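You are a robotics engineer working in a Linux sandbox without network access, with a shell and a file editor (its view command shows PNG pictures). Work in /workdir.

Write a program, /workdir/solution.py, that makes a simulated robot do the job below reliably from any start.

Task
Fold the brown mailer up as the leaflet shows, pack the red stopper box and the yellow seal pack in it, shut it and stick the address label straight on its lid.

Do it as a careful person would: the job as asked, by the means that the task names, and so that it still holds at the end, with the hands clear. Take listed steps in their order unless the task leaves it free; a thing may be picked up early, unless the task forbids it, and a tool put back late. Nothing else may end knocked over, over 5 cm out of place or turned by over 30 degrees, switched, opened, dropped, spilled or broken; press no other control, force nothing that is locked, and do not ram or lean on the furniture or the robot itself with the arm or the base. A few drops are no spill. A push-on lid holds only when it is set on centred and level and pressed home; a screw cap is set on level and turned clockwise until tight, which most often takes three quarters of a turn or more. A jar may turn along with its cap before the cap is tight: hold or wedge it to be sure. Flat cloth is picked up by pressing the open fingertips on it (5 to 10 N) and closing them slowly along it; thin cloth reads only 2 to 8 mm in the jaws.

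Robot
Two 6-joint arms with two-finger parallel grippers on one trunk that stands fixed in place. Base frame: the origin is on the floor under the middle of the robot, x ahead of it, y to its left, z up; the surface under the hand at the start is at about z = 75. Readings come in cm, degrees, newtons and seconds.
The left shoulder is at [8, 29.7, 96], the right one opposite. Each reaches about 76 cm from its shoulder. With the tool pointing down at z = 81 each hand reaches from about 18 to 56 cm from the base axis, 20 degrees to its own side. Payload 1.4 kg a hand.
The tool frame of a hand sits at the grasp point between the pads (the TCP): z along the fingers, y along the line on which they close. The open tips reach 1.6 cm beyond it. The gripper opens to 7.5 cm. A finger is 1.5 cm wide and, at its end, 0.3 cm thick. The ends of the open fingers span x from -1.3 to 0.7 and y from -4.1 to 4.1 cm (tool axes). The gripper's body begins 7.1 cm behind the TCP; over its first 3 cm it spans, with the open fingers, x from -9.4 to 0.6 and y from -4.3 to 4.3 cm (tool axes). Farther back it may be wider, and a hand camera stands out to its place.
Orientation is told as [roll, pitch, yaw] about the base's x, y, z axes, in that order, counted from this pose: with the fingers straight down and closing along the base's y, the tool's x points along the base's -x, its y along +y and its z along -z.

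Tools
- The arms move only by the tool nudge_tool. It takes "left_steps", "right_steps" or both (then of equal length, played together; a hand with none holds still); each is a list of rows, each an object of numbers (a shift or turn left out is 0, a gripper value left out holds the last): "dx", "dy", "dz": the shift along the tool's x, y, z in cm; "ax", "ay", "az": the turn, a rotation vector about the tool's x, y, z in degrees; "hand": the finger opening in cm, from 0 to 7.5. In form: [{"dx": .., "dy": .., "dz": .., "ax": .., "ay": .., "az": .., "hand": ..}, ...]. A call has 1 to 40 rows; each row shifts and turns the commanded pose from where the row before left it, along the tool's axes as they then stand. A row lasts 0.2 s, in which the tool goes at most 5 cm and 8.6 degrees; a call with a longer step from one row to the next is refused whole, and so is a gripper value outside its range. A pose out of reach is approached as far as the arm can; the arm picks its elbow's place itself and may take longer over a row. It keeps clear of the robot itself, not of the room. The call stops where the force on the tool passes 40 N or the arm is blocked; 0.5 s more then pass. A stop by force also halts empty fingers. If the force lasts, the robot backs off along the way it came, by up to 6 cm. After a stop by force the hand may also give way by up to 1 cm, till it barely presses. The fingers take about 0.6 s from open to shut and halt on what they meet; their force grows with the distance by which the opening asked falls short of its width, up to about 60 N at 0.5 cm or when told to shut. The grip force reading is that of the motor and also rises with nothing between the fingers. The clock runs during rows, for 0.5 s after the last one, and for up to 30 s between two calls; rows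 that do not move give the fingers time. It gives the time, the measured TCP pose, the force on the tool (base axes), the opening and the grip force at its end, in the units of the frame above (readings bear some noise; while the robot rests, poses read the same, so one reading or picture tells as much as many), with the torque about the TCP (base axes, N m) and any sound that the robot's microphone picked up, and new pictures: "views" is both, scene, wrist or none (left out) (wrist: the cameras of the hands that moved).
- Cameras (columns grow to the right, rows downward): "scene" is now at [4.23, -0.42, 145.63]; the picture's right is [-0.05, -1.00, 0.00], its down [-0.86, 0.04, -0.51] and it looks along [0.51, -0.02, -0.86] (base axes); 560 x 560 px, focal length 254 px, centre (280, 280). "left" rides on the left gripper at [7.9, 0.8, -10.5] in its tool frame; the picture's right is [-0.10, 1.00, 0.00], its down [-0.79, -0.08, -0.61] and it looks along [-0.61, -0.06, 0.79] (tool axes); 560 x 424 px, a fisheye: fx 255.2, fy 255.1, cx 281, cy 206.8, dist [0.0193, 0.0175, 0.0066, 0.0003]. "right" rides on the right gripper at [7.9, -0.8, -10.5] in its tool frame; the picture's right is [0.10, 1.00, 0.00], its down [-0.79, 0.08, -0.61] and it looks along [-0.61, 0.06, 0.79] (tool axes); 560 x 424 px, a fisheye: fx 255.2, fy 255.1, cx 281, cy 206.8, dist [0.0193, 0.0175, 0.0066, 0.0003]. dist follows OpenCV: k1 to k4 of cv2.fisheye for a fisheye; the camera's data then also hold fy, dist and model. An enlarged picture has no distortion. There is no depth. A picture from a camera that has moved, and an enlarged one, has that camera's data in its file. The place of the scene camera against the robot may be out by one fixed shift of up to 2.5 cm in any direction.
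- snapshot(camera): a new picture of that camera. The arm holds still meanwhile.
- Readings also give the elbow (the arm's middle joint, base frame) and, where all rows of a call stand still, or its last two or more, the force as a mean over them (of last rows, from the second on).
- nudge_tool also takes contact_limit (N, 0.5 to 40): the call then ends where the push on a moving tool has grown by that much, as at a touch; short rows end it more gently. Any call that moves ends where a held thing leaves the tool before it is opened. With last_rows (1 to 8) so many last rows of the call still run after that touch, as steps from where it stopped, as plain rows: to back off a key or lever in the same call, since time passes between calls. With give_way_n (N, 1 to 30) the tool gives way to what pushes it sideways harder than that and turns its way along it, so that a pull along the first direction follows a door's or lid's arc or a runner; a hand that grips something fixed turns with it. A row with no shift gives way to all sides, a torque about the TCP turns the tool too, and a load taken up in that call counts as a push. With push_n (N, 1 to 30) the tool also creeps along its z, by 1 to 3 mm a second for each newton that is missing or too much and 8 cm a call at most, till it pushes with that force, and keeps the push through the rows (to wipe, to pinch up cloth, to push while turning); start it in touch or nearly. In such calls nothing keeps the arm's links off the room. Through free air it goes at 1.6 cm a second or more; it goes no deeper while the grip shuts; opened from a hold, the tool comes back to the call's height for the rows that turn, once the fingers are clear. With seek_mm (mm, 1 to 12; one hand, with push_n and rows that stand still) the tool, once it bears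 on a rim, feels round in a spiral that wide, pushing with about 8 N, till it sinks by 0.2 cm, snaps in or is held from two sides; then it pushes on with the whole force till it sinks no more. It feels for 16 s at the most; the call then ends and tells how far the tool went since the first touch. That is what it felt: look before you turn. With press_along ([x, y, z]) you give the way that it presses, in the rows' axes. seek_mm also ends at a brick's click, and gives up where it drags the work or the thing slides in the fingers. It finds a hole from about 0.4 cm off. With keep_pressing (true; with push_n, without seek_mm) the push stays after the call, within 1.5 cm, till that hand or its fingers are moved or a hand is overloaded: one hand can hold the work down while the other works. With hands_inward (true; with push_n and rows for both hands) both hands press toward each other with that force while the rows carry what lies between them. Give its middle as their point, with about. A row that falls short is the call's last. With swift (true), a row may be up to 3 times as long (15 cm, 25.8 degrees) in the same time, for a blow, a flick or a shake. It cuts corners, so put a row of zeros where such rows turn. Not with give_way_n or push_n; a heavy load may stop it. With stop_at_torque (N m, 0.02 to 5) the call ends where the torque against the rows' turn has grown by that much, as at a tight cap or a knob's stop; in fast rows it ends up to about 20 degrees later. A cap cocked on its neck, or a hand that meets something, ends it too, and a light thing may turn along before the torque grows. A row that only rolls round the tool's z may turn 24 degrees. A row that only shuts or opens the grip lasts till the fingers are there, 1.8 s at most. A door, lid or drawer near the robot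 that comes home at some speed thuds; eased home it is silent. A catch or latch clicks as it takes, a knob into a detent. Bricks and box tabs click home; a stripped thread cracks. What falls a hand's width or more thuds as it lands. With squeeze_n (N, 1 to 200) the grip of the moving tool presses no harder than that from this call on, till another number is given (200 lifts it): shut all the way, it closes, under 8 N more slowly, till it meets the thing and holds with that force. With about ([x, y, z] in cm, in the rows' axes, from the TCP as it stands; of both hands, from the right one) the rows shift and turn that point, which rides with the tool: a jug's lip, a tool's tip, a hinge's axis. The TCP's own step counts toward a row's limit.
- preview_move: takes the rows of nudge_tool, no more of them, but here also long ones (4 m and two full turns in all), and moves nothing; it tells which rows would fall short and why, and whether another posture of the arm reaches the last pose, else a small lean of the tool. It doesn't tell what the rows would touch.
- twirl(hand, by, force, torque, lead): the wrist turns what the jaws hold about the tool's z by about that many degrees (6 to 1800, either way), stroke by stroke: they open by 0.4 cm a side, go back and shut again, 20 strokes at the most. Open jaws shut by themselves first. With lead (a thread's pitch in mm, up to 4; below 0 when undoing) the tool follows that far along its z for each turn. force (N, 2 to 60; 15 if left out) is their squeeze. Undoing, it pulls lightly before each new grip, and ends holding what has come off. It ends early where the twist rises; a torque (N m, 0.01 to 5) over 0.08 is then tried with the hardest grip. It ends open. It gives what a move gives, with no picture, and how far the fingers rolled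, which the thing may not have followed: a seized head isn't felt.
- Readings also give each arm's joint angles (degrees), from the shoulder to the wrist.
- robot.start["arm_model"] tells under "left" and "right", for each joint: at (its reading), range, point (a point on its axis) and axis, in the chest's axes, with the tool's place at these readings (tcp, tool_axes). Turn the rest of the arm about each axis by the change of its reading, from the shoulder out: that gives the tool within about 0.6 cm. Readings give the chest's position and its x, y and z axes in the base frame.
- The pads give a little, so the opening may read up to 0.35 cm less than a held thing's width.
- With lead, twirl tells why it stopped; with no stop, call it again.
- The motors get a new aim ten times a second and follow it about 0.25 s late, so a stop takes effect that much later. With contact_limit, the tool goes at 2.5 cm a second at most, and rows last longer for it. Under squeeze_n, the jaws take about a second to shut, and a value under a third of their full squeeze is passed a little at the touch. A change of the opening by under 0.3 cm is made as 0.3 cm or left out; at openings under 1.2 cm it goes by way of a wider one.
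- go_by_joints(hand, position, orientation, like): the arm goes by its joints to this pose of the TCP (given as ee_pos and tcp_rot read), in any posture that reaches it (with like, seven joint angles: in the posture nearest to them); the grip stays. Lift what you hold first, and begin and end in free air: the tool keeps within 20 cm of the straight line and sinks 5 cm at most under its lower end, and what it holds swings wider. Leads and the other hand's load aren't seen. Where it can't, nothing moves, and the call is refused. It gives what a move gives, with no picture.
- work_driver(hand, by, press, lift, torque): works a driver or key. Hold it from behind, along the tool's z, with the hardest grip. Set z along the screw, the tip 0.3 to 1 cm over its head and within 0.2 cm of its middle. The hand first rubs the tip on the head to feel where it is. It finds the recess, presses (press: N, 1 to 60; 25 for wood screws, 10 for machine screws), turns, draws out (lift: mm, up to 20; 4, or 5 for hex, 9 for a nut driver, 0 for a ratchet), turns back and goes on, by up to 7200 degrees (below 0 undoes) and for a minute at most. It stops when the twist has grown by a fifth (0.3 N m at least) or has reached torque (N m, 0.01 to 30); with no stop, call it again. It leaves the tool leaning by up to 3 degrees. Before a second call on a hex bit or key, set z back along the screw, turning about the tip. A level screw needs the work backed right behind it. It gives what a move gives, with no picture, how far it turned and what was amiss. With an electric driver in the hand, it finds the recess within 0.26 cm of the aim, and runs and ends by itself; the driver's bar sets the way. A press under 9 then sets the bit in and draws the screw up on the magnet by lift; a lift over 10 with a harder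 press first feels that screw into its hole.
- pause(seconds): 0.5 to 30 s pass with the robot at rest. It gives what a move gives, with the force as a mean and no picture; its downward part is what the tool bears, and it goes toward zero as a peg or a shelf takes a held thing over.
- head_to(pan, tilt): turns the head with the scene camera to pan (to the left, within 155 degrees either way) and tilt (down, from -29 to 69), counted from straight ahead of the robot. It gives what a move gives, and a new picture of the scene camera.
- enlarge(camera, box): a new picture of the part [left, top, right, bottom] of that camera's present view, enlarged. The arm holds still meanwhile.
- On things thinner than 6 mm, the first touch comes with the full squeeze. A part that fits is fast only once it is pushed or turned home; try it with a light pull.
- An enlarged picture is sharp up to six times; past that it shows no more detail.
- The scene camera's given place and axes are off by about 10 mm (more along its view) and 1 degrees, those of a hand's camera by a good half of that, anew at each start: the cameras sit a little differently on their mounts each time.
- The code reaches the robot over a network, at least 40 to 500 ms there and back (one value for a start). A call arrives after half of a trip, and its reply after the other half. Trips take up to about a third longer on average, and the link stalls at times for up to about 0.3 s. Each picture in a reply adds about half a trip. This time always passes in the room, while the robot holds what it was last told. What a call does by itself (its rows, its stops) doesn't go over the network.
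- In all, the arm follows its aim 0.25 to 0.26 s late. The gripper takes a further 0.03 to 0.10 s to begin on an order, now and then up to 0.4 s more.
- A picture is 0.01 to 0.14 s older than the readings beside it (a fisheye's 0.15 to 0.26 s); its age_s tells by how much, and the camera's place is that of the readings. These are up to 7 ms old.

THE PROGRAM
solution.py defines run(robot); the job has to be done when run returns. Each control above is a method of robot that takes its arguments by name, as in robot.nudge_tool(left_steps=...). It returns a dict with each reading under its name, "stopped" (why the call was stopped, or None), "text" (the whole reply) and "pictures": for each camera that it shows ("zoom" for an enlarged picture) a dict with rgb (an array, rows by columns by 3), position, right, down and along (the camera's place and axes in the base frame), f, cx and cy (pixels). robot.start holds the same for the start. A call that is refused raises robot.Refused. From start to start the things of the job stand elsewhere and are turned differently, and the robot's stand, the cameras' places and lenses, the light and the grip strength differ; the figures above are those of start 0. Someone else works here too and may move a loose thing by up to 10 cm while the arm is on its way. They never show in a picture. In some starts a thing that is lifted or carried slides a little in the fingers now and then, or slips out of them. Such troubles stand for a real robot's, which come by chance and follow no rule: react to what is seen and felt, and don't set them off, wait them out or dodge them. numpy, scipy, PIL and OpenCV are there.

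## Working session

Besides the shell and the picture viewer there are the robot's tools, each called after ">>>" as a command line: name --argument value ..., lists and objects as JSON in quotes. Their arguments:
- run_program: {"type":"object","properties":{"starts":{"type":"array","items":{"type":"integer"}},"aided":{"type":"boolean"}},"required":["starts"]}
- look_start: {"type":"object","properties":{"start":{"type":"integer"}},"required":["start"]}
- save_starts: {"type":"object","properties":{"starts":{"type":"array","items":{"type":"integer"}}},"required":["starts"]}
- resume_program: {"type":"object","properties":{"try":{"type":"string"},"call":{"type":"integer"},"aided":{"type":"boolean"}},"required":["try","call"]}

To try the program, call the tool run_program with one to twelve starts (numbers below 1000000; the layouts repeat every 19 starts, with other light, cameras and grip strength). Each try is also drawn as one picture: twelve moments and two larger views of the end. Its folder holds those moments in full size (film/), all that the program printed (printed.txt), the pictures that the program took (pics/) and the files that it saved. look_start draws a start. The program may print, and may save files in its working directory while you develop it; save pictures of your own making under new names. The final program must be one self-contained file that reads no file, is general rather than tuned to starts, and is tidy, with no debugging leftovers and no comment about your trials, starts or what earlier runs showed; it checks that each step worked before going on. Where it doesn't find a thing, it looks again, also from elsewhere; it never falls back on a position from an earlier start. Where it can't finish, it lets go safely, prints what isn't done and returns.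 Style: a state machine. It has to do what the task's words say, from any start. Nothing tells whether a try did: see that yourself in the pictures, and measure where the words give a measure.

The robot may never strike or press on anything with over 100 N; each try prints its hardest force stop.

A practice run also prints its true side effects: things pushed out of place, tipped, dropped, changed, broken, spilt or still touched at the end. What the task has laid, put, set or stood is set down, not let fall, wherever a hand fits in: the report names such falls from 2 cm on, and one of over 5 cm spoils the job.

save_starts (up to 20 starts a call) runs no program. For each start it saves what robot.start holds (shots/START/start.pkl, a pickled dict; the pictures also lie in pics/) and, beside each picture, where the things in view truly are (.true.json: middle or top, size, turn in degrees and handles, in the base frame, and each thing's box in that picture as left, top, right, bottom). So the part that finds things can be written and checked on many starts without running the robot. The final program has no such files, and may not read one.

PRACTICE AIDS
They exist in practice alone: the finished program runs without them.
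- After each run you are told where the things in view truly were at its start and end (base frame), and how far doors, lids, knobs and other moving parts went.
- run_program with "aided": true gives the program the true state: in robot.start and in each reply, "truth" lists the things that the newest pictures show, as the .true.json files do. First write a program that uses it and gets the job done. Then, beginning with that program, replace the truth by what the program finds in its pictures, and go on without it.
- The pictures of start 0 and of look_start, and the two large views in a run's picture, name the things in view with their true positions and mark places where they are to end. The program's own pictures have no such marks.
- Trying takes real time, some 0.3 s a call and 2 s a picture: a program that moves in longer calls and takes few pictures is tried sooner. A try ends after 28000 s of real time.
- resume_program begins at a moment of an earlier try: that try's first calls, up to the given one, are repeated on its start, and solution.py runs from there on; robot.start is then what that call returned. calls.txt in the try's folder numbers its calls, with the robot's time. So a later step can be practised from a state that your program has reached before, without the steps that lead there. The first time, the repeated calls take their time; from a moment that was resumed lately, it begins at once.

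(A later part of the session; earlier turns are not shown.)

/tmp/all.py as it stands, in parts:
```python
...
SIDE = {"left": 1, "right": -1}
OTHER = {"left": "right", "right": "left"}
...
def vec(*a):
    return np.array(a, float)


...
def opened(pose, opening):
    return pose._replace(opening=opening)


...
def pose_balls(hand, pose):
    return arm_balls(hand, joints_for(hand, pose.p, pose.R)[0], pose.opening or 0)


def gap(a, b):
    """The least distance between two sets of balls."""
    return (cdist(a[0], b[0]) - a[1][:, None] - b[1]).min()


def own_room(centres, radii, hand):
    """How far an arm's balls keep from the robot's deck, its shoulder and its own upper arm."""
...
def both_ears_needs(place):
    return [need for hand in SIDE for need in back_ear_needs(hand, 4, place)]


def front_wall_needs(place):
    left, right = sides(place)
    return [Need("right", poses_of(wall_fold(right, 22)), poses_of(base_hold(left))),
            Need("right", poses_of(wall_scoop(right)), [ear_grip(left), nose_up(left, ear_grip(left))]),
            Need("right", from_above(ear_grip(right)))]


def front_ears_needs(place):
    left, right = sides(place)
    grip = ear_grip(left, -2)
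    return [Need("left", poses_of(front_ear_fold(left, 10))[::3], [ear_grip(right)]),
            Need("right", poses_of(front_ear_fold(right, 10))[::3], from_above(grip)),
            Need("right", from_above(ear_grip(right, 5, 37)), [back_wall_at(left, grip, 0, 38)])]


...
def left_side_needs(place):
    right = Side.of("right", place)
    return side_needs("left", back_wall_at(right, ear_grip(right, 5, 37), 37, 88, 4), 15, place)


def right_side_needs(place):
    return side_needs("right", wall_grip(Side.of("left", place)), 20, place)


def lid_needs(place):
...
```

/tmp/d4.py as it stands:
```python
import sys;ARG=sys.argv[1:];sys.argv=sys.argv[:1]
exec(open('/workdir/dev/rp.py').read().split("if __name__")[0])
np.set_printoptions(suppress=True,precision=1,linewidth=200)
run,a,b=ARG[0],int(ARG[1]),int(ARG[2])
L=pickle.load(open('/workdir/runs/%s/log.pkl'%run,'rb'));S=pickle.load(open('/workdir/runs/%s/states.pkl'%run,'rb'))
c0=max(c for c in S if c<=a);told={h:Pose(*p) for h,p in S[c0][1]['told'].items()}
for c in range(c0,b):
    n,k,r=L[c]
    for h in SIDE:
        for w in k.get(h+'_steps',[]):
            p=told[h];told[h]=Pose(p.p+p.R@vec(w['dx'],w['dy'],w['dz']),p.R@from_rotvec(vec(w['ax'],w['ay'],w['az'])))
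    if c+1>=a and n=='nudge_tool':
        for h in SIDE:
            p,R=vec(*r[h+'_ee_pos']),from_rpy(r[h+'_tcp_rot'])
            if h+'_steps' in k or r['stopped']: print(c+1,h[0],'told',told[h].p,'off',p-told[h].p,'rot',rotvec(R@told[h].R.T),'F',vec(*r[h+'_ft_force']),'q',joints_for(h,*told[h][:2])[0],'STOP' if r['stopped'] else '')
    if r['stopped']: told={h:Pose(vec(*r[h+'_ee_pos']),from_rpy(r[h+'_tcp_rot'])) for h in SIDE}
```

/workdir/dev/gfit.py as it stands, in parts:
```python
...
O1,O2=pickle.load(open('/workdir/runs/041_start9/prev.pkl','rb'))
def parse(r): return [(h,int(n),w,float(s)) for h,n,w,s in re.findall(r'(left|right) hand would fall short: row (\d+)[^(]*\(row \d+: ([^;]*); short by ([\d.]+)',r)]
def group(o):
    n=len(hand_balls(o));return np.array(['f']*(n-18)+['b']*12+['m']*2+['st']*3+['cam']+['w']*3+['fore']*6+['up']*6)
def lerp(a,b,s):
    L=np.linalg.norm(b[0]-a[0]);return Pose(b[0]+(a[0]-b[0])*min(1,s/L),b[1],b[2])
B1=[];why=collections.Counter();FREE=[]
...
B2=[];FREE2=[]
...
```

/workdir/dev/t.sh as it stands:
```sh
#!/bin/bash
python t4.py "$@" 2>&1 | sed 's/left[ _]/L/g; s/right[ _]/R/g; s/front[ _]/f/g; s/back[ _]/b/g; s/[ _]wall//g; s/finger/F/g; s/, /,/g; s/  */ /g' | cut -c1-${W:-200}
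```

```bash
cd /workdir/dev; cat sim.py | cut -c1-260; cat mc.sh; grep -v '^[0-9]*    \.' ../runs/040_start34/log.txt | sed -n '/raise_front_wall 2/,/raise_front_wall 3/p' | cut -c1-180; python /tmp/d4.py 040_start34 122 136 | cut -c1-150
```

```text
"""Own rough replica of robot + blank, same call interface as the real robot."""
import mujoco, numpy as np, cv2
from core import *
from guard import body_room,arm_room
T=.25
def prism(name,pts,z0=-T/2,z1=T/2):
    v=[(a/100,b/100,z/100) for a,b in pts for z in (z0,z1)]
    return '<mesh name="%s" vertex="%s"/>'%(name,' '.join('%g %g %g'%p for p in v))
def rect(u0,u1,v0,v1): return [(u0,v0),(u1,v0),(u1,v1),(u0,v1)]
def panels():
    P={}  # name: parent, hinge point(u,v), axis, outline, hinge length
    P['front wall']=('',(-6.15,0),(0,1,0),rect(-13.15,-6.3,-9.5,9.5),19)
    P['back wall']=('',(6.15,0),(0,-1,0),rect(6.3,13.23,-9.5,9.5),19)
    P['lid']=('back wall',(13.23,0),(0,-1,0),rect(13.3,25.24,-8.7,8.7),17.4)
    P['tuck flap']=('lid',(25.24,0),(0,-1,0),[(25.3,-8.25),(29.6,-8.25),(31.1,-7.6),(31.8,-6.05),(31.8,6.05),(31.1,7.6),(29.6,8.25),(25.3,8.25)],16.5)
    for h,s in SIDE.items():
        m=lambda L:[(a,s*b) for a,b in L]
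        ear=[(6.45,9.55),(6.45,14.75),(6.8,15.1),(11.4,15.1),(12.8,12.65),(13,9.55)]
        P[h+' front ear']=('front wall',(-9,s*9.48),(s,0,0),m([(-a,b) for a,b in ear]),6.5)
        P[h+' back ear']=('back wall',(9,s*9.48),(s,0,0),m(ear),6.5)
        P[h+' outer wall']=('',(0,s*9.83),(s,0,0),m(rect(-6.27,6.27,9.9,16.92)),12.3)
        P[h+' wall top']=(h+' outer wall',(0,s*16.92),(s,0,0),m(rect(-5.85,5.85,17.05,17.47)),11.7)
        P[h+' inner wall']=(h+' wall top',(0,s*17.6),(s,0,0),m([(-5.85,17.7),(5.85,17.7),(5.55,24.5),(-5.55,24.5)]),11.7)
        P[h+' lid wing']=('lid',(19,s*8.7),(s,0,0),m([(13.5,8.75),(14.1,10.7),(15.3,12.2),(16.9,13.7),(18.6,14.85),(22.4,14.85),(24.55,8.75)]),11)
    return P
P=panels()
def f3(v,k=100): return ' '.join('%g'%(x/k) for x in v)
class Sim:
    class Refused(Exception): pass
    def __init__(s,c=(36,0),yaw=0,mu=.75,mut=.75,kk=.065,back=14,items=(),extra='',seed=0,err=0,hi=172,load=0,muc=.4):
        s.back=back;s.set=np.zeros(len(P));s.snap=.22;rng=np.random.default_rng(seed);A=[];names=[]
        def body(n):
            par,hp,ax,out,L=P[n];pp=P[par][1] if par else (0,0);id=n.replace(' ','_')
            A.append(prism(id,[(a-hp[0],b-hp[1]) for a,b in out]))
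            top=100 if 'wall top' in n else 114 if 'inner' in n else hi
            return '<body name="%s" pos="%s"><joint name="%s" axis="%s" stiffness="%g" damping="%g" armature="2e-5" range="-90 %g"/><geom class="card" type="mesh" mesh="%s"/>%s</body>'%(id,f3((hp[0]-pp[0],hp[1]-pp[1],0)),id,f3(ax,1),kk*L,kk*L*.02,top,id,''.joi
        blank='<body name="blank" pos="%s" euler="0 0 %g"><freejoint/>%s%s</body>'%(f3((c[0],c[1],75.125)),yaw,''.join('<geom class="card" type="box" pos="%s" size="%s"/>'%(f3((u,v,0)),f3((a,b,T/2))) for u,v,a,b in [(0,0,6.15,8.85)]+[(u,k*v,a,b) for k in (1,-1
        arms='';act='';eq=''.join('<connect site1="%stab" site2="%sslot" active="false" solref=".01 1"/>'%(h,h) for h in SIDE)
        sec=[(1.6,-.5,.5,.15),(1.5,-.68,.6,.26),(-1.2,-3.4,.6,.75),(-5.9,-8.1,.6,2.8),(-7.1,-9.3,.6,2.8)]
        for sg in (1,-1):
            for nm,idx in (('a',(0,1,2)),('b',(2,3,4))):
                v=[(x,sg*y,sec[i][0]) for i in idx for x in sec[i][1:3] for y in ((.04,.04+sec[i][3]) if i==0 else (0,sec[i][3]))]
                A.append('<mesh name="f%s%d" vertex="%s"/>'%(nm,sg+1,' '.join(f3(p) for p in v)))
        for h,sg in SIDE.items():
            steps=((6,30*sg,96),(2,0,0),(0,0,26.4),(-6,0,24.5),(0,0,7.4),(0,0,0));hs=(-sg*EZ,EY,EY,EY,-sg*EX,EY)
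            ct='contype="%d" conaffinity="%d"'%((2,5) if sg>0 else (4,3))
            G=['','<geom type="capsule" fromto="0 0 0.05 0 0 .264" size=".035" %s rgba=".9 .9 .9 1" mass="1"/>'%ct,'<geom type="capsule" fromto="-.06 0 0.02 -.06 0 .245" size=".033" %s rgba=".9 .9 .9 1" mass="1"/>'%ct,'<geom type="capsule" fromto="0 0 0 0 0 .0
            x=''
            for i in range(6):
                x+='<body name="%s%d" pos="%s" gravcomp="1"><inertial pos="0 0 %g" mass="%g" diaginertia=".002 .002 .002"/><joint name="%s%d" axis="%s" armature="%g" damping="%g" frictionloss="%g"/>%s'%(h,i,f3(steps[i]),(0,.13,.12,.04,0,0)[i],(.3,1.2,1,.4,.3,.
                act+='<position joint="%s%d" kp="%g"/>'%(h,i,STIFFNESS[i])
            R=axes(-sg*EY,EX)@from_rotvec(rng.normal(0,1,3)*2*err);q=Rotation.from_matrix(R).as_quat(scalar_first=True)
            col='rgba="%s 1"'%('.35 .35 .55' if sg>0 else '.35 .5 .35')
            x+='<body name="%s" pos="%s" quat="%s" gravcomp="1">'%(h,f3(vec(4.4,-16.63*sg,0)+rng.normal(0,1,3)*.15*err),f3(q,1))
            x+='<geom name="%s body" type="box" pos="%s" size="%s" mass=".3" %s %s/>'%(h,f3((-4.4,0,-8.4)),f3((5,4.3,1.3)),ct,col)
            x+='<geom name="%s motor" type="capsule" fromto="%s %s" size=".03" mass=".3" %s %s/>'%(h,f3((-4.4,0,-11)),f3((-4.4,0,-17)),ct,col)
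            x+='<geom name="%s stalk" type="capsule" fromto="%s %s" size=".007" mass=".01" %s %s/>'%(h,f3((0,0,-11)),f3((8.5,.8*sg,-11.5)),ct,col)
            x+='<geom name="%s cam" type="box" pos="%s" euler="0 -37 0" size="%s" mass=".03" %s %s/>'%(h,f3((8.7,.8*sg,-11.5)),f3((1.8,1.8,1.5)),ct,col)
            for k in (1,-1):
                x+='<body gravcomp="1"><joint name="%sf%d" type="slide" axis="0 %d 0" range="0 .0375" damping="300" armature="1"/>'%(h,k+1,k)+''.join('<geom name="%s finger%s%d" type="mesh" mesh="f%s%d" mass=".03" friction="%g .01 .0001" condim="4" priority="1
            arms+=x+'</body>'*7
            act+='<position joint="%sf2" kp="48000" forcerange="-120 120"/>'%h
            eq+='<joint joint1="%sf0" joint2="%sf2" solref=".004 1"/>'%(h,h)
        xml='''<mujoco><option timestep="0.001" cone="elliptic" impratio="40" integrator="implicitfast"/><default><geom solref=".004 1" solimp=".98 .995 .001" friction="%g"/><default class="card"><geom density="%g" rgba=".8 .6 .35 1"/></default></default><asse
        s.m=m=mujoco.MjModel.from_xml_string(xml);s.d=d=mujoco.MjData(m)
        m.body_mass[m.body('blank').id]+=load
        s.adr=np.array([m.joint(n.replace(' ','_')).qposadr[0] for n in P])
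        s.jid=np.array([m.joint(n.replace(' ','_')).id for n in P]);s.k0=m.jnt_stiffness[s.jid].copy()
        s.j={h:np.array([m.joint('%s%d'%(h,i)).qposadr[0] for i in range(6)]) for h in SIDE}
        s.a={'left':0,'right':7};s.cmd={};s.open={};s.frames=[];s.film=0;s.touch={};s.view=dict(az=200,el=35,size=50)
        for h,sg in SIDE.items(): s.put(h,vec(28,25*sg,97),DOWN,7.5)
        s.start=s.reply()
    def put(s,h,p,R,o):
        q=np.radians(joints_for(h,p,R)[0]);d=s.d;d.qpos[s.j[h]]=q;d.ctrl[s.a[h]:s.a[h]+7]=np.r_[q,o/200]
        for k in (0,2): d.qpos[s.m.joint('%sf%d'%(h,k)).qposadr[0]]=o/200
        s.cmd[h]=(p,R);s.open[h]=o;mujoco.mj_forward(s.m,d)
    def fold(s,**k):
        for n,a in k.items():
            for i,name in enumerate(P):
                if name.endswith(n.replace('_',' ')): s.d.qpos[s.adr[i]]=np.radians(a[0] if type(a)==tuple else a);r=a[1] if type(a)==tuple else a;s.m.qpos_spring[s.adr[i]]=np.radians(r);s.set[i]=np.radians(r/.58+14)
        mujoco.mj_forward(s.m,s.d);s.start=s.reply()
    def run(s,t,to=None):
        m,d=s.m,s.d;n=max(1,int(round(t/.02)));c0=d.ctrl.copy();y=np.radians(s.back)
        for i in range(n):
            if to is not None:
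                d.ctrl[:]=c0+(to-c0)*(i+1)/n
            for _ in range(4):
                mujoco.mj_step(m,d,5)
                q=d.qpos[s.adr];r0=m.qpos_spring[s.adr];s.set=np.maximum(s.set,q);sb=y+.42*np.maximum(0,s.set-y)
                m.qpos_spring[s.adr]=np.clip(r0,q-sb,q+sb);m.jnt_stiffness[s.jid]=s.k0*y/sb
            for k,(h,sg) in enumerate(SIDE.items()):
                if not d.eq_active[k] and np.linalg.norm(d.site(h+'tab').xpos-d.site(h+'slot').xpos)<s.snap/100: d.eq_active[k]=1;s.touch['CLICK',h]=1
            if i%5==0:
                f=np.zeros(6)
                for k in range(d.ncon):
                    c=d.contact[k];a,b=[m.geom(g).name or m.body(m.geom_bodyid[g]).name for g in c.geom]
                    if any(m.geom_contype[g]>1 for g in c.geom):
                        mujoco.mj_contactForce(m,d,k,f);key=tuple(sorted(x[:-1] if 'finger' in x else x for x in (a,b)));s.touch[key]=max(s.touch.get(key,0),f[0])
    def reply(s):
        d=s.d;r={'time':round(d.time,1),'stopped':None,'text':'','pictures':{}}
        for h in SIDE:
            q=np.degrees(d.qpos[s.j[h]]);pts,dirs,p,R=chain(h,q)
            J=np.c_[np.cross(dirs,(p-pts)/100),dirs];w=np.linalg.lstsq(J,STIFFNESS*(np.radians(q)-d.ctrl[s.a[h]:s.a[h]+6]),rcond=None)[0]
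            r.update({h+'_ee_pos':list(np.round(p,2)),h+'_tcp_rot':list(to_rpy(R)),h+'_ft_force':np.round(w[:3],1).tolist(),h+'_moment':np.round(w[3:],2).tolist(),h+'_opening':round(200*d.joint(h+'f2').qpos[0],2),h+'_grasp_force':0})
        b=d.body('blank');R=b.xmat.reshape(3,3)
        r['truth']=[dict(name='brown mailer',centre=np.round(b.xpos*100,1).tolist(),yaw=round(np.degrees(np.arctan2(R[1,0],R[0,0]))-90),tilt=round(np.degrees(np.arccos(min(1,R[2,2])))))]+[dict(name='brown mailer '+n,now=np.degrees(d.qpos[a])) for n,a in zip(P,
        return r
    def nudge_tool(s,left_steps=None,right_steps=None,squeeze_n=None,**k):
        rows={h:r for h,r in (('left',left_steps),('right',right_steps)) if r};short={}
        if squeeze_n:
            for h in rows: s.m.actuator_forcerange[s.a[h]+6]=np.array([-2,2])*min(60,squeeze_n)
        for i in range(len(next(iter(rows.values())))):
            to=s.d.ctrl.copy();t=.2
            for h,rr in rows.items():
                w=rr[i];p,R=s.cmd[h];dp=vec(*[w.get(k,0) for k in ('dx','dy','dz')]);dr=vec(*[w.get(k,0) for k in ('ax','ay','az')])
                if np.linalg.norm(dp)>5 or np.linalg.norm(dr)>8.6: raise s.Refused('long row')
                p=p+R@dp;R=R@from_rotvec(dr);q,room=joints_for(h,p,R)
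                if room<-2: short[h+' hand out of reach']=(np.round(p,1).tolist(),np.round(q).tolist());continue
                s.cmd[h]=(p,R);to[s.a[h]:s.a[h]+6]=np.radians(q)
                if 'hand' in w:
                    o=w['hand']
                    if o!=s.open[h] and not dp.any() and not dr.any(): t=.8
                    s.open[h]=o;s.d.ctrl[s.a[h]+6]=to[s.a[h]+6]=o/200 if o>0 else -.002
            if i%2==0 or i==len(rr)-1:
                for h in rows:
                    d,k=body_room(h,*s.cmd[h])
                    if d<0: key=('!GUARD '+h,'-'.join(k));s.touch[key]=max(s.touch.get(key,0),-d*10+.3)
                d,k=arm_room(s.cmd['left'],s.cmd['right'],s.open['left'],s.open['right'])
                if d<2: key=('!ARMS','-'.join(k));s.touch[key]=max(s.touch.get(key,0),(2-d)*10+.3)
            s.run(t,to)
            if s.film and i%s.film==0: s.shot()
            if short: break
        s.run(.5);r=s.reply();r.update(short);return r
    def pause(s,seconds): s.run(seconds);return s.reply()
    def head_to(s,**k):
        r=s.reply();r['pictures']['scene']=dict(position=vec(4,0,146),right=-EY,down=vec(-.86,0,-.51),along=vec(.51,0,-.86),f=250,cx=280,cy=280);return r
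    def enlarge(s,**k): s.shot();return s.reply()
    def draw(s,az=200,el=35,size=50,at=None,n=330):
        m,d=s.m,s.d;c=(d.body('blank').xpos*100+EZ*6) if at is None else np.array(at,float)
        a,e=np.radians([az,el]);w=-vec(np.cos(a)*np.cos(e),np.sin(a)*np.cos(e),np.sin(e));r=unit(np.cross(w,EZ));dn=np.cross(w,r)
        D=150;g=(np.arange(n)/n-.5)*size/D;V=w+g[None,:,None]*r+g[:,None,None]*dn;V=V.reshape(-1,3);V/=np.linalg.norm(V,axis=1)[:,None]
        gid=np.zeros(n*n,np.int32);dist=np.zeros(n*n);N=np.zeros(n*n*3)
        mujoco.mj_multiRay(m,d,(c-w*D)/100,V.ravel(),None,1,-1,gid,dist,N,n*n,10)
        sh=.55+.45*np.abs(N.reshape(-1,3)@unit(vec(-.3,.45,.85)));im=(m.geom_rgba[gid,:3]*sh[:,None]*255).reshape(n,n,3);G=gid.reshape(n,n)
        im[(G!=np.roll(G,1,0))|(G!=np.roll(G,1,1))]*=.55
        return np.ascontiguousarray(im.astype(np.uint8))
    def shot(s,label='',**k):
        im=s.draw(**{**s.view,**k});cv2.putText(im,'%.1f %s'%(s.d.time,label),(3,12),0,.42,(255,255,0));s.frames.append(im)
    def sheet(s,cols=4,sl=slice(None),out='/tmp/a.png'):
        F=s.frames[sl];F=F+[np.zeros_like(F[0])]*(-len(F)%cols)
        cv2.imwrite(out,np.vstack([np.hstack(F[i:i+cols]) for i in range(0,len(F),cols)])[:,:,::-1])
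    def state(s):
        import copy
        return dict(qpos=s.d.qpos.copy(),ctrl=s.d.ctrl.copy(),eq=s.d.eq_active.copy(),spring=s.m.qpos_spring.copy(),set=s.set.copy(),cmd=dict(s.cmd),open=dict(s.open),fr=s.m.actuator_forcerange.copy(),t=s.d.time)
    def restore(s,a):
        s.d.qpos[:]=a['qpos'];s.d.qvel[:]=0;s.d.ctrl[:]=a['ctrl'];s.d.eq_active[:]=a['eq'];s.m.qpos_spring[:]=a['spring'];s.set=a['set'].copy();s.cmd=dict(a['cmd']);s.open=dict(a['open']);s.m.actuator_forcerange[:]=a['fr'];s.d.time=a['t']
        mujoco.mj_forward(s.m,s.d);s.start=s.reply()
    def touched(s):
        t=', '.join('%s|%s %.0f'%(a,b,f) for (a,b),f in s.touch.items() if f>.2);s.touch={};return t
#!/bin/bash
# mc.sh first last n args : replica trials with errors
MU=${MU:-(.3,.6)};f=$1;l=$2;n=$3;shift 3
one(){ i=$1;shift; a=$(python -c "
import numpy as np;r=np.random.default_rng($i);print('c=(%.1f,%.1f) yaw=%.0f muc=%.2f mu=%.2f mut=%.2f kk=%.3f'%(r.uniform(42.5,45),r.uniform(3,9),r.uniform(-6,4),r.uniform(.28,.45),r.uniform(*$MU),r.uniform(*$MU),r.uniform(.057,.075)))")
(echo $a; W=300 ./t.sh f2.py $f $l tag=pm$i load=.1 err=1 noise=1 seed=$i cols=0 $a "$@" | bash sh2.sh) > /tmp/mc$i.txt; }
for i in $(seq 1 2 $n); do one $i "$@" & one $((i+1)) "$@"; wait; done
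python mcs.py $n
113 == raise_front_wall 2 t 279.70
114   T M [40.7,6.7,75.2] 10.0 0; Lbear 91
114   look 0.84 [40.7,6.9,9.6] front wall -0
115 item yellow seal pack [52.0,48.1,21.8] 1.80 0.99
116 item red stopper box [25.1,46.2,-32.3] 2.80 1.01
118   T bwall 0; lid 0; tuck 1
118   look 0.85 [40.7,6.9,9.5]
121   T M [40.6,6.8,75.2] 10.0 0; Lbear 90
121   look 0.85 [40.6,7.0,9.1]
131   T M [41.4,6.8,75.6] 11.0 4; fwall 14; bwall 4; Lbear 92; Louter 1
131   look 0.74 [41.5,7.1,9.3] front wall 20
133   !! stopped stopped in row 19 (right hand): the force on the tool passed its limit at 41 N (the readings are from after the stop); the commanded pose is now the measured one
133 TROUBLE stopped in row 19 (right hand): the force on the tool passed its limit at 41 N (the readings are from after the stop); the commanded pose is now the measured one
141 anchored right [0.1,-0.3,-0.5] [-0.0,0.0,-0.2] [-0.7,0.1,-0.8]
143 anchored left [0.0,-0.2,0.7] [0.0,0.0,0.1] [0.0,-0.0,-0.2]
143 == raise_front_wall 3 t 343.40
122 r told [27.8  2.5 85.7] off [ 0.1 -0.1  0.2] rot [ 0.3  0.1 -0.3] F [ 0.4  1.1 -0.2] q [ 69.4  12.4 140.4 -20.1 111.1 -46.8] 
123 l told [50.2 18.  79.6] off [ 0.1 -0.   0.3] rot [ 0.6 -0.9  0.1] F [-3.1  1.2  1.3] q [14.7 48.3 77.6 43.1 95.3 26.6] 
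124 r told [33.7  3.4 80.3] off [0.  0.2 0.3] rot [ 0.2 -0.3 -0.2] F [-0.2  0.6  0. ] q [ 60.6  29.4 135.  -33.7 104.8 -53.3] 
125 l told [49.3 17.8 79.1] off [ 0.2 -0.1  0.2] rot [-0.6 -0.4  0.4] F [4.  0.3 1.2] q [ 17.3  38.7  97.8  22.  101.3  27.5] 
126 l told [49.5 17.7 79.3] off [-0.  0. -0.] rot [-0.1 -0.1  0. ] F [-1.6  0.5  1.3] q [ 17.2  38.5  97.5  22.  101.   27.9] 
127 l told [49.5 17.7 79.3] off [-0.  0.  0.] rot [-0.1 -0.1  0.1] F [ 1.8  0.5 -0.6] q [ 17.2  38.5  97.5  22.  101.   27.9] 
128 l told [49.5 17.7 87.3] off [-0.1  0.  -0.5] rot [0.1 0.5 0.1] F [ 0.1  0.4 -2.3] q [ 17.2  31.2  89.7  37.2 101.   27.9] 
129 l told [43.8 10.3 78. ] off [ 0.2 -0.1  0.3] rot [ 0.4 -0.5  0.6] F [-1.8 -0.3  1.3] q [21.4 40.2 98.8 24.  77.4 11.8] 
130 l told [38.6 14.  71.5] off [ 5.3 -3.5  5.4] rot [ -8.8 -10.5   0.7] F [-0.5 -0.5 20.1] q [ 21.3  47.7 102.5  25.9  82.1  10.4] 
132 r told [41.6  3.6 82.3] off [-3.6 -0.6 -2.7] rot [-3.5  7.7  3.5] F [-8.8 -2.2  4. ] q [ 50.9  32.3 121.8 -23.9  99.4 -60.1] 
133 l told [38.6 14.  71.5] off [ 6.1 -4.   5.7] rot [-10.4 -12.2   0.7] F [0.5 0.4 1.8] q [ 21.3  47.7 102.5  25.9  82.1  10.4] STOP
133 r told [39.  -1.4 73.1] off [-1.1  4.6  6.2] rot [ 7.3 -1.2  3.4] F [-1.  -0.3  3. ] q [ 48.8  41.8 121.2 -15.8  97.5 -60.8] STOP
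134 r told [37.9  3.2 79.3] off [0. 0. 0.] rot [-0.2  0.1  0.1] F [-1.3  0.3  4.3] q [ 52.5  32.6 120.4 -12.   94.9 -58.2] 
135 r told [37.9  3.2 79.3] off [0. 0. 0.] rot [-0.2  0.1  0.1] F [-1.5 -0.8  5.1] q [ 52.5  32.6 120.4 -12.   94.9 -58.2] 
136 r told [35.7  1.3 87.3] off [-0.8 -1.2 -2.2] rot [-2.8  2.6  0.4] F [-0.2 -0.6 -3.5] q [ 53.6  15.4 122.8   2.8  95.5 -57.3] 
```

```bash
cd /workdir/dev; cat > /tmp/g3.py <<'E'
exec(open('/workdir/dev/gfit.py').read().split("if __name__=='__main__':\n    print(why)")[0])
OLD=[]
for W,r in pickle.load(open('/workdir/runs/016_start28/prev.pkl','rb')):
    if 'REF' in r or len(W)==1: continue
    m=sorted(parse(r),key=lambda x:x[1])
    if m and m[0][1]>9 and 'other' in m[0][2]:
        n=m[0][1];S={x:max([q[3] for q in m if q[0]==x and q[1]==n]+[0]) for x in SIDE};OLD.append([lerp((*W[x][n-2],7.5),(*W[x][n-1],7.5),S[x]) for x in SIDE])
P=(0,5,25,50,75,95,100)
for o in (None,0,3,5,7.5):
    f=lambda p:p if o is None else opened(p,o)
    G=lambda a,b:gap(pose_balls('left',f(a)),pose_balls('right',f(b)))
    print(o,'deck',np.percentile([own_room(*pose_balls('left',f(p)),'left') for p in B1],P),'arms',np.percentile([G(*x) for x,k in B2],P),'old',np.percentile([G(*x) for x in OLD],P),'free',np.percentile([G(*x) for x in FREE2],(0,5,25,50)))
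pickle.dump(([[tuple(p) for p in x] for x,k in B2]+[[tuple(p) for p in x] for x in OLD],[[tuple(p) for p in x] for x in FREE2]),open('/tmp/aa.pkl','wb'))
for W,r,k in O2:
    if parse(r): print(r[:420]);break
print(collections.Counter(k for W,r,k in O2 if not parse(r)))
E
python /tmp/g3.py
```

```text
None deck [-4.1 -2.5 -1.6 -0.7 -0.1  0.8  1.8] arms [-1.3  0.3  1.9  2.7  3.9  5.   6.4] old [-2.9 -2.6 -1.1  1.1  3.5  5.9  7.1] free [-4.6 -1.4  0.5  1.8]
0 deck [-4.1 -2.1 -0.7 -0.1  0.5  1.1  1.8] arms [-0.4  0.7  2.1  3.5  4.3  5.7  6.4] old [-2.9 -2.4 -0.4  2.6  4.2  6.8  7.5] free [-2.7 -1.   0.9  2.5]
3 deck [-4.1 -2.2 -0.8 -0.3  0.1  0.6  1.6] arms [-0.9  0.6  1.9  3.3  4.3  5.5  6.4] old [-3.  -2.5 -0.9  2.6  4.   6.4  7.5] free [-3.  -1.4  0.3  2. ]
5 deck [-4.1 -2.2 -1.1 -0.6 -0.2  0.3  1.6] arms [-1.3  0.   1.6  2.3  3.3  4.5  5.6] old [-2.9 -2.4 -1.1  2.1  3.9  6.3  7.2] free [-3.5 -1.6 -0.2  1.4]
7.5 deck [-4.9 -2.9 -1.9 -1.1 -0.5  0.2  1.6] arms [-2.3 -1.3  0.   1.   1.9  3.3  3.5] old [-2.9 -2.6 -1.1  1.1  3.5  5.9  7.1] free [-4.6 -1.9 -1.1 -0. ]
right hand would fall short: row 20 (row 20: the arm would meet the other arm; short by 0.5 cm and 0.0 degrees; another posture of the arm reaches the last pose)
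Counter({np.int64(0): 74, np.int64(12): 66, np.int64(11): 62, np.int64(2): 59, np.int64(8): 43, np.int64(6): 40, np.int64(1): 15, np.int64(10): 10, np.int64(9): 9, np.int64(3): 1, np.int64(4): 1})
```

```bash
cd /workdir/dev; cat > /tmp/g4.py <<'E'
exec(open('/workdir/dev/gfit.py').read().split("if __name__=='__main__':\n    print(why)")[0])
C=collections.defaultdict(list)
for W,r,k in O2:
    m=sorted(parse(r),key=lambda x:x[1])
    if m and 'other' in m[0][2]: C[int(k)].append(round(9-(m[0][1]-8)+m[0][3]*2,1))
for k,v in sorted(C.items()): print(k,sorted(v)[::-1])
place=vec(41,2,0);N=[n for n in front_wall_needs(place)[:2]+front_ears_needs(place)+left_side_needs(place)+right_side_needs(place)+both_ears_needs(place)+lid_needs(place) if n.other]
for k,(h,poses,other) in enumerate(N):
    g=[gap(pose_balls(h,opened(p,4)),pose_balls(OTHER[h],opened(other[-1],4))) for p in poses];print(k,h,len(poses),int(np.argmin(g)),'%.1f'%min(g),np.round(g,0).astype(int).tolist() if min(g)<5 else '')
E
python /tmp/g4.py
```

```text
0 [-1.0, -4.2]
2 [0.8, 0.8, 0.0, -1.0, -1.0, -1.2, -2.0, -2.2, -2.4, -2.4, -3.2, -3.2, -3.2, -4.0, -4.0, -4.2, -4.4]
6 [-0.8, -2.2, -3.4, -4.0, -4.0, -4.2]
8 [1.6, 1.0, 1.0, -1.2, -1.8, -2.0, -2.0, -3.0, -4.2]
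9 [-2.4, -3.4]
10 [-4.0, -4.2]
11 [-4.2]
0 right 24 20 3.2 [6, 6, 6, 6, 5, 5, 4, 4, 5, 5, 5, 5, 5, 5, 5, 5, 5, 5, 5, 5, 3, 6, 7, 11]
1 right 4 3 9.2 
2 left 10 6 3.8 [14, 11, 11, 11, 13, 6, 4, 4, 7, 10]
3 right 10 6 4.7 [13, 11, 11, 12, 14, 7, 5, 5, 9, 11]
4 right 2 1 9.9 
5 left 3 2 28.1 
6 left 14 7 7.3 
7 right 3 2 28.6 
8 right 14 6 6.8 
9 left 34 9 6.4 
10 right 34 27 6.8 
11 right 16 12 4.3 [13, 10, 10, 12, 12, 10, 10, 8, 8, 11, 6, 6, 4, 8, 8, 8]
12 right 9 0 0.1 [0, 0, 1, 2, 2, 2, 2, 4, 4]
```

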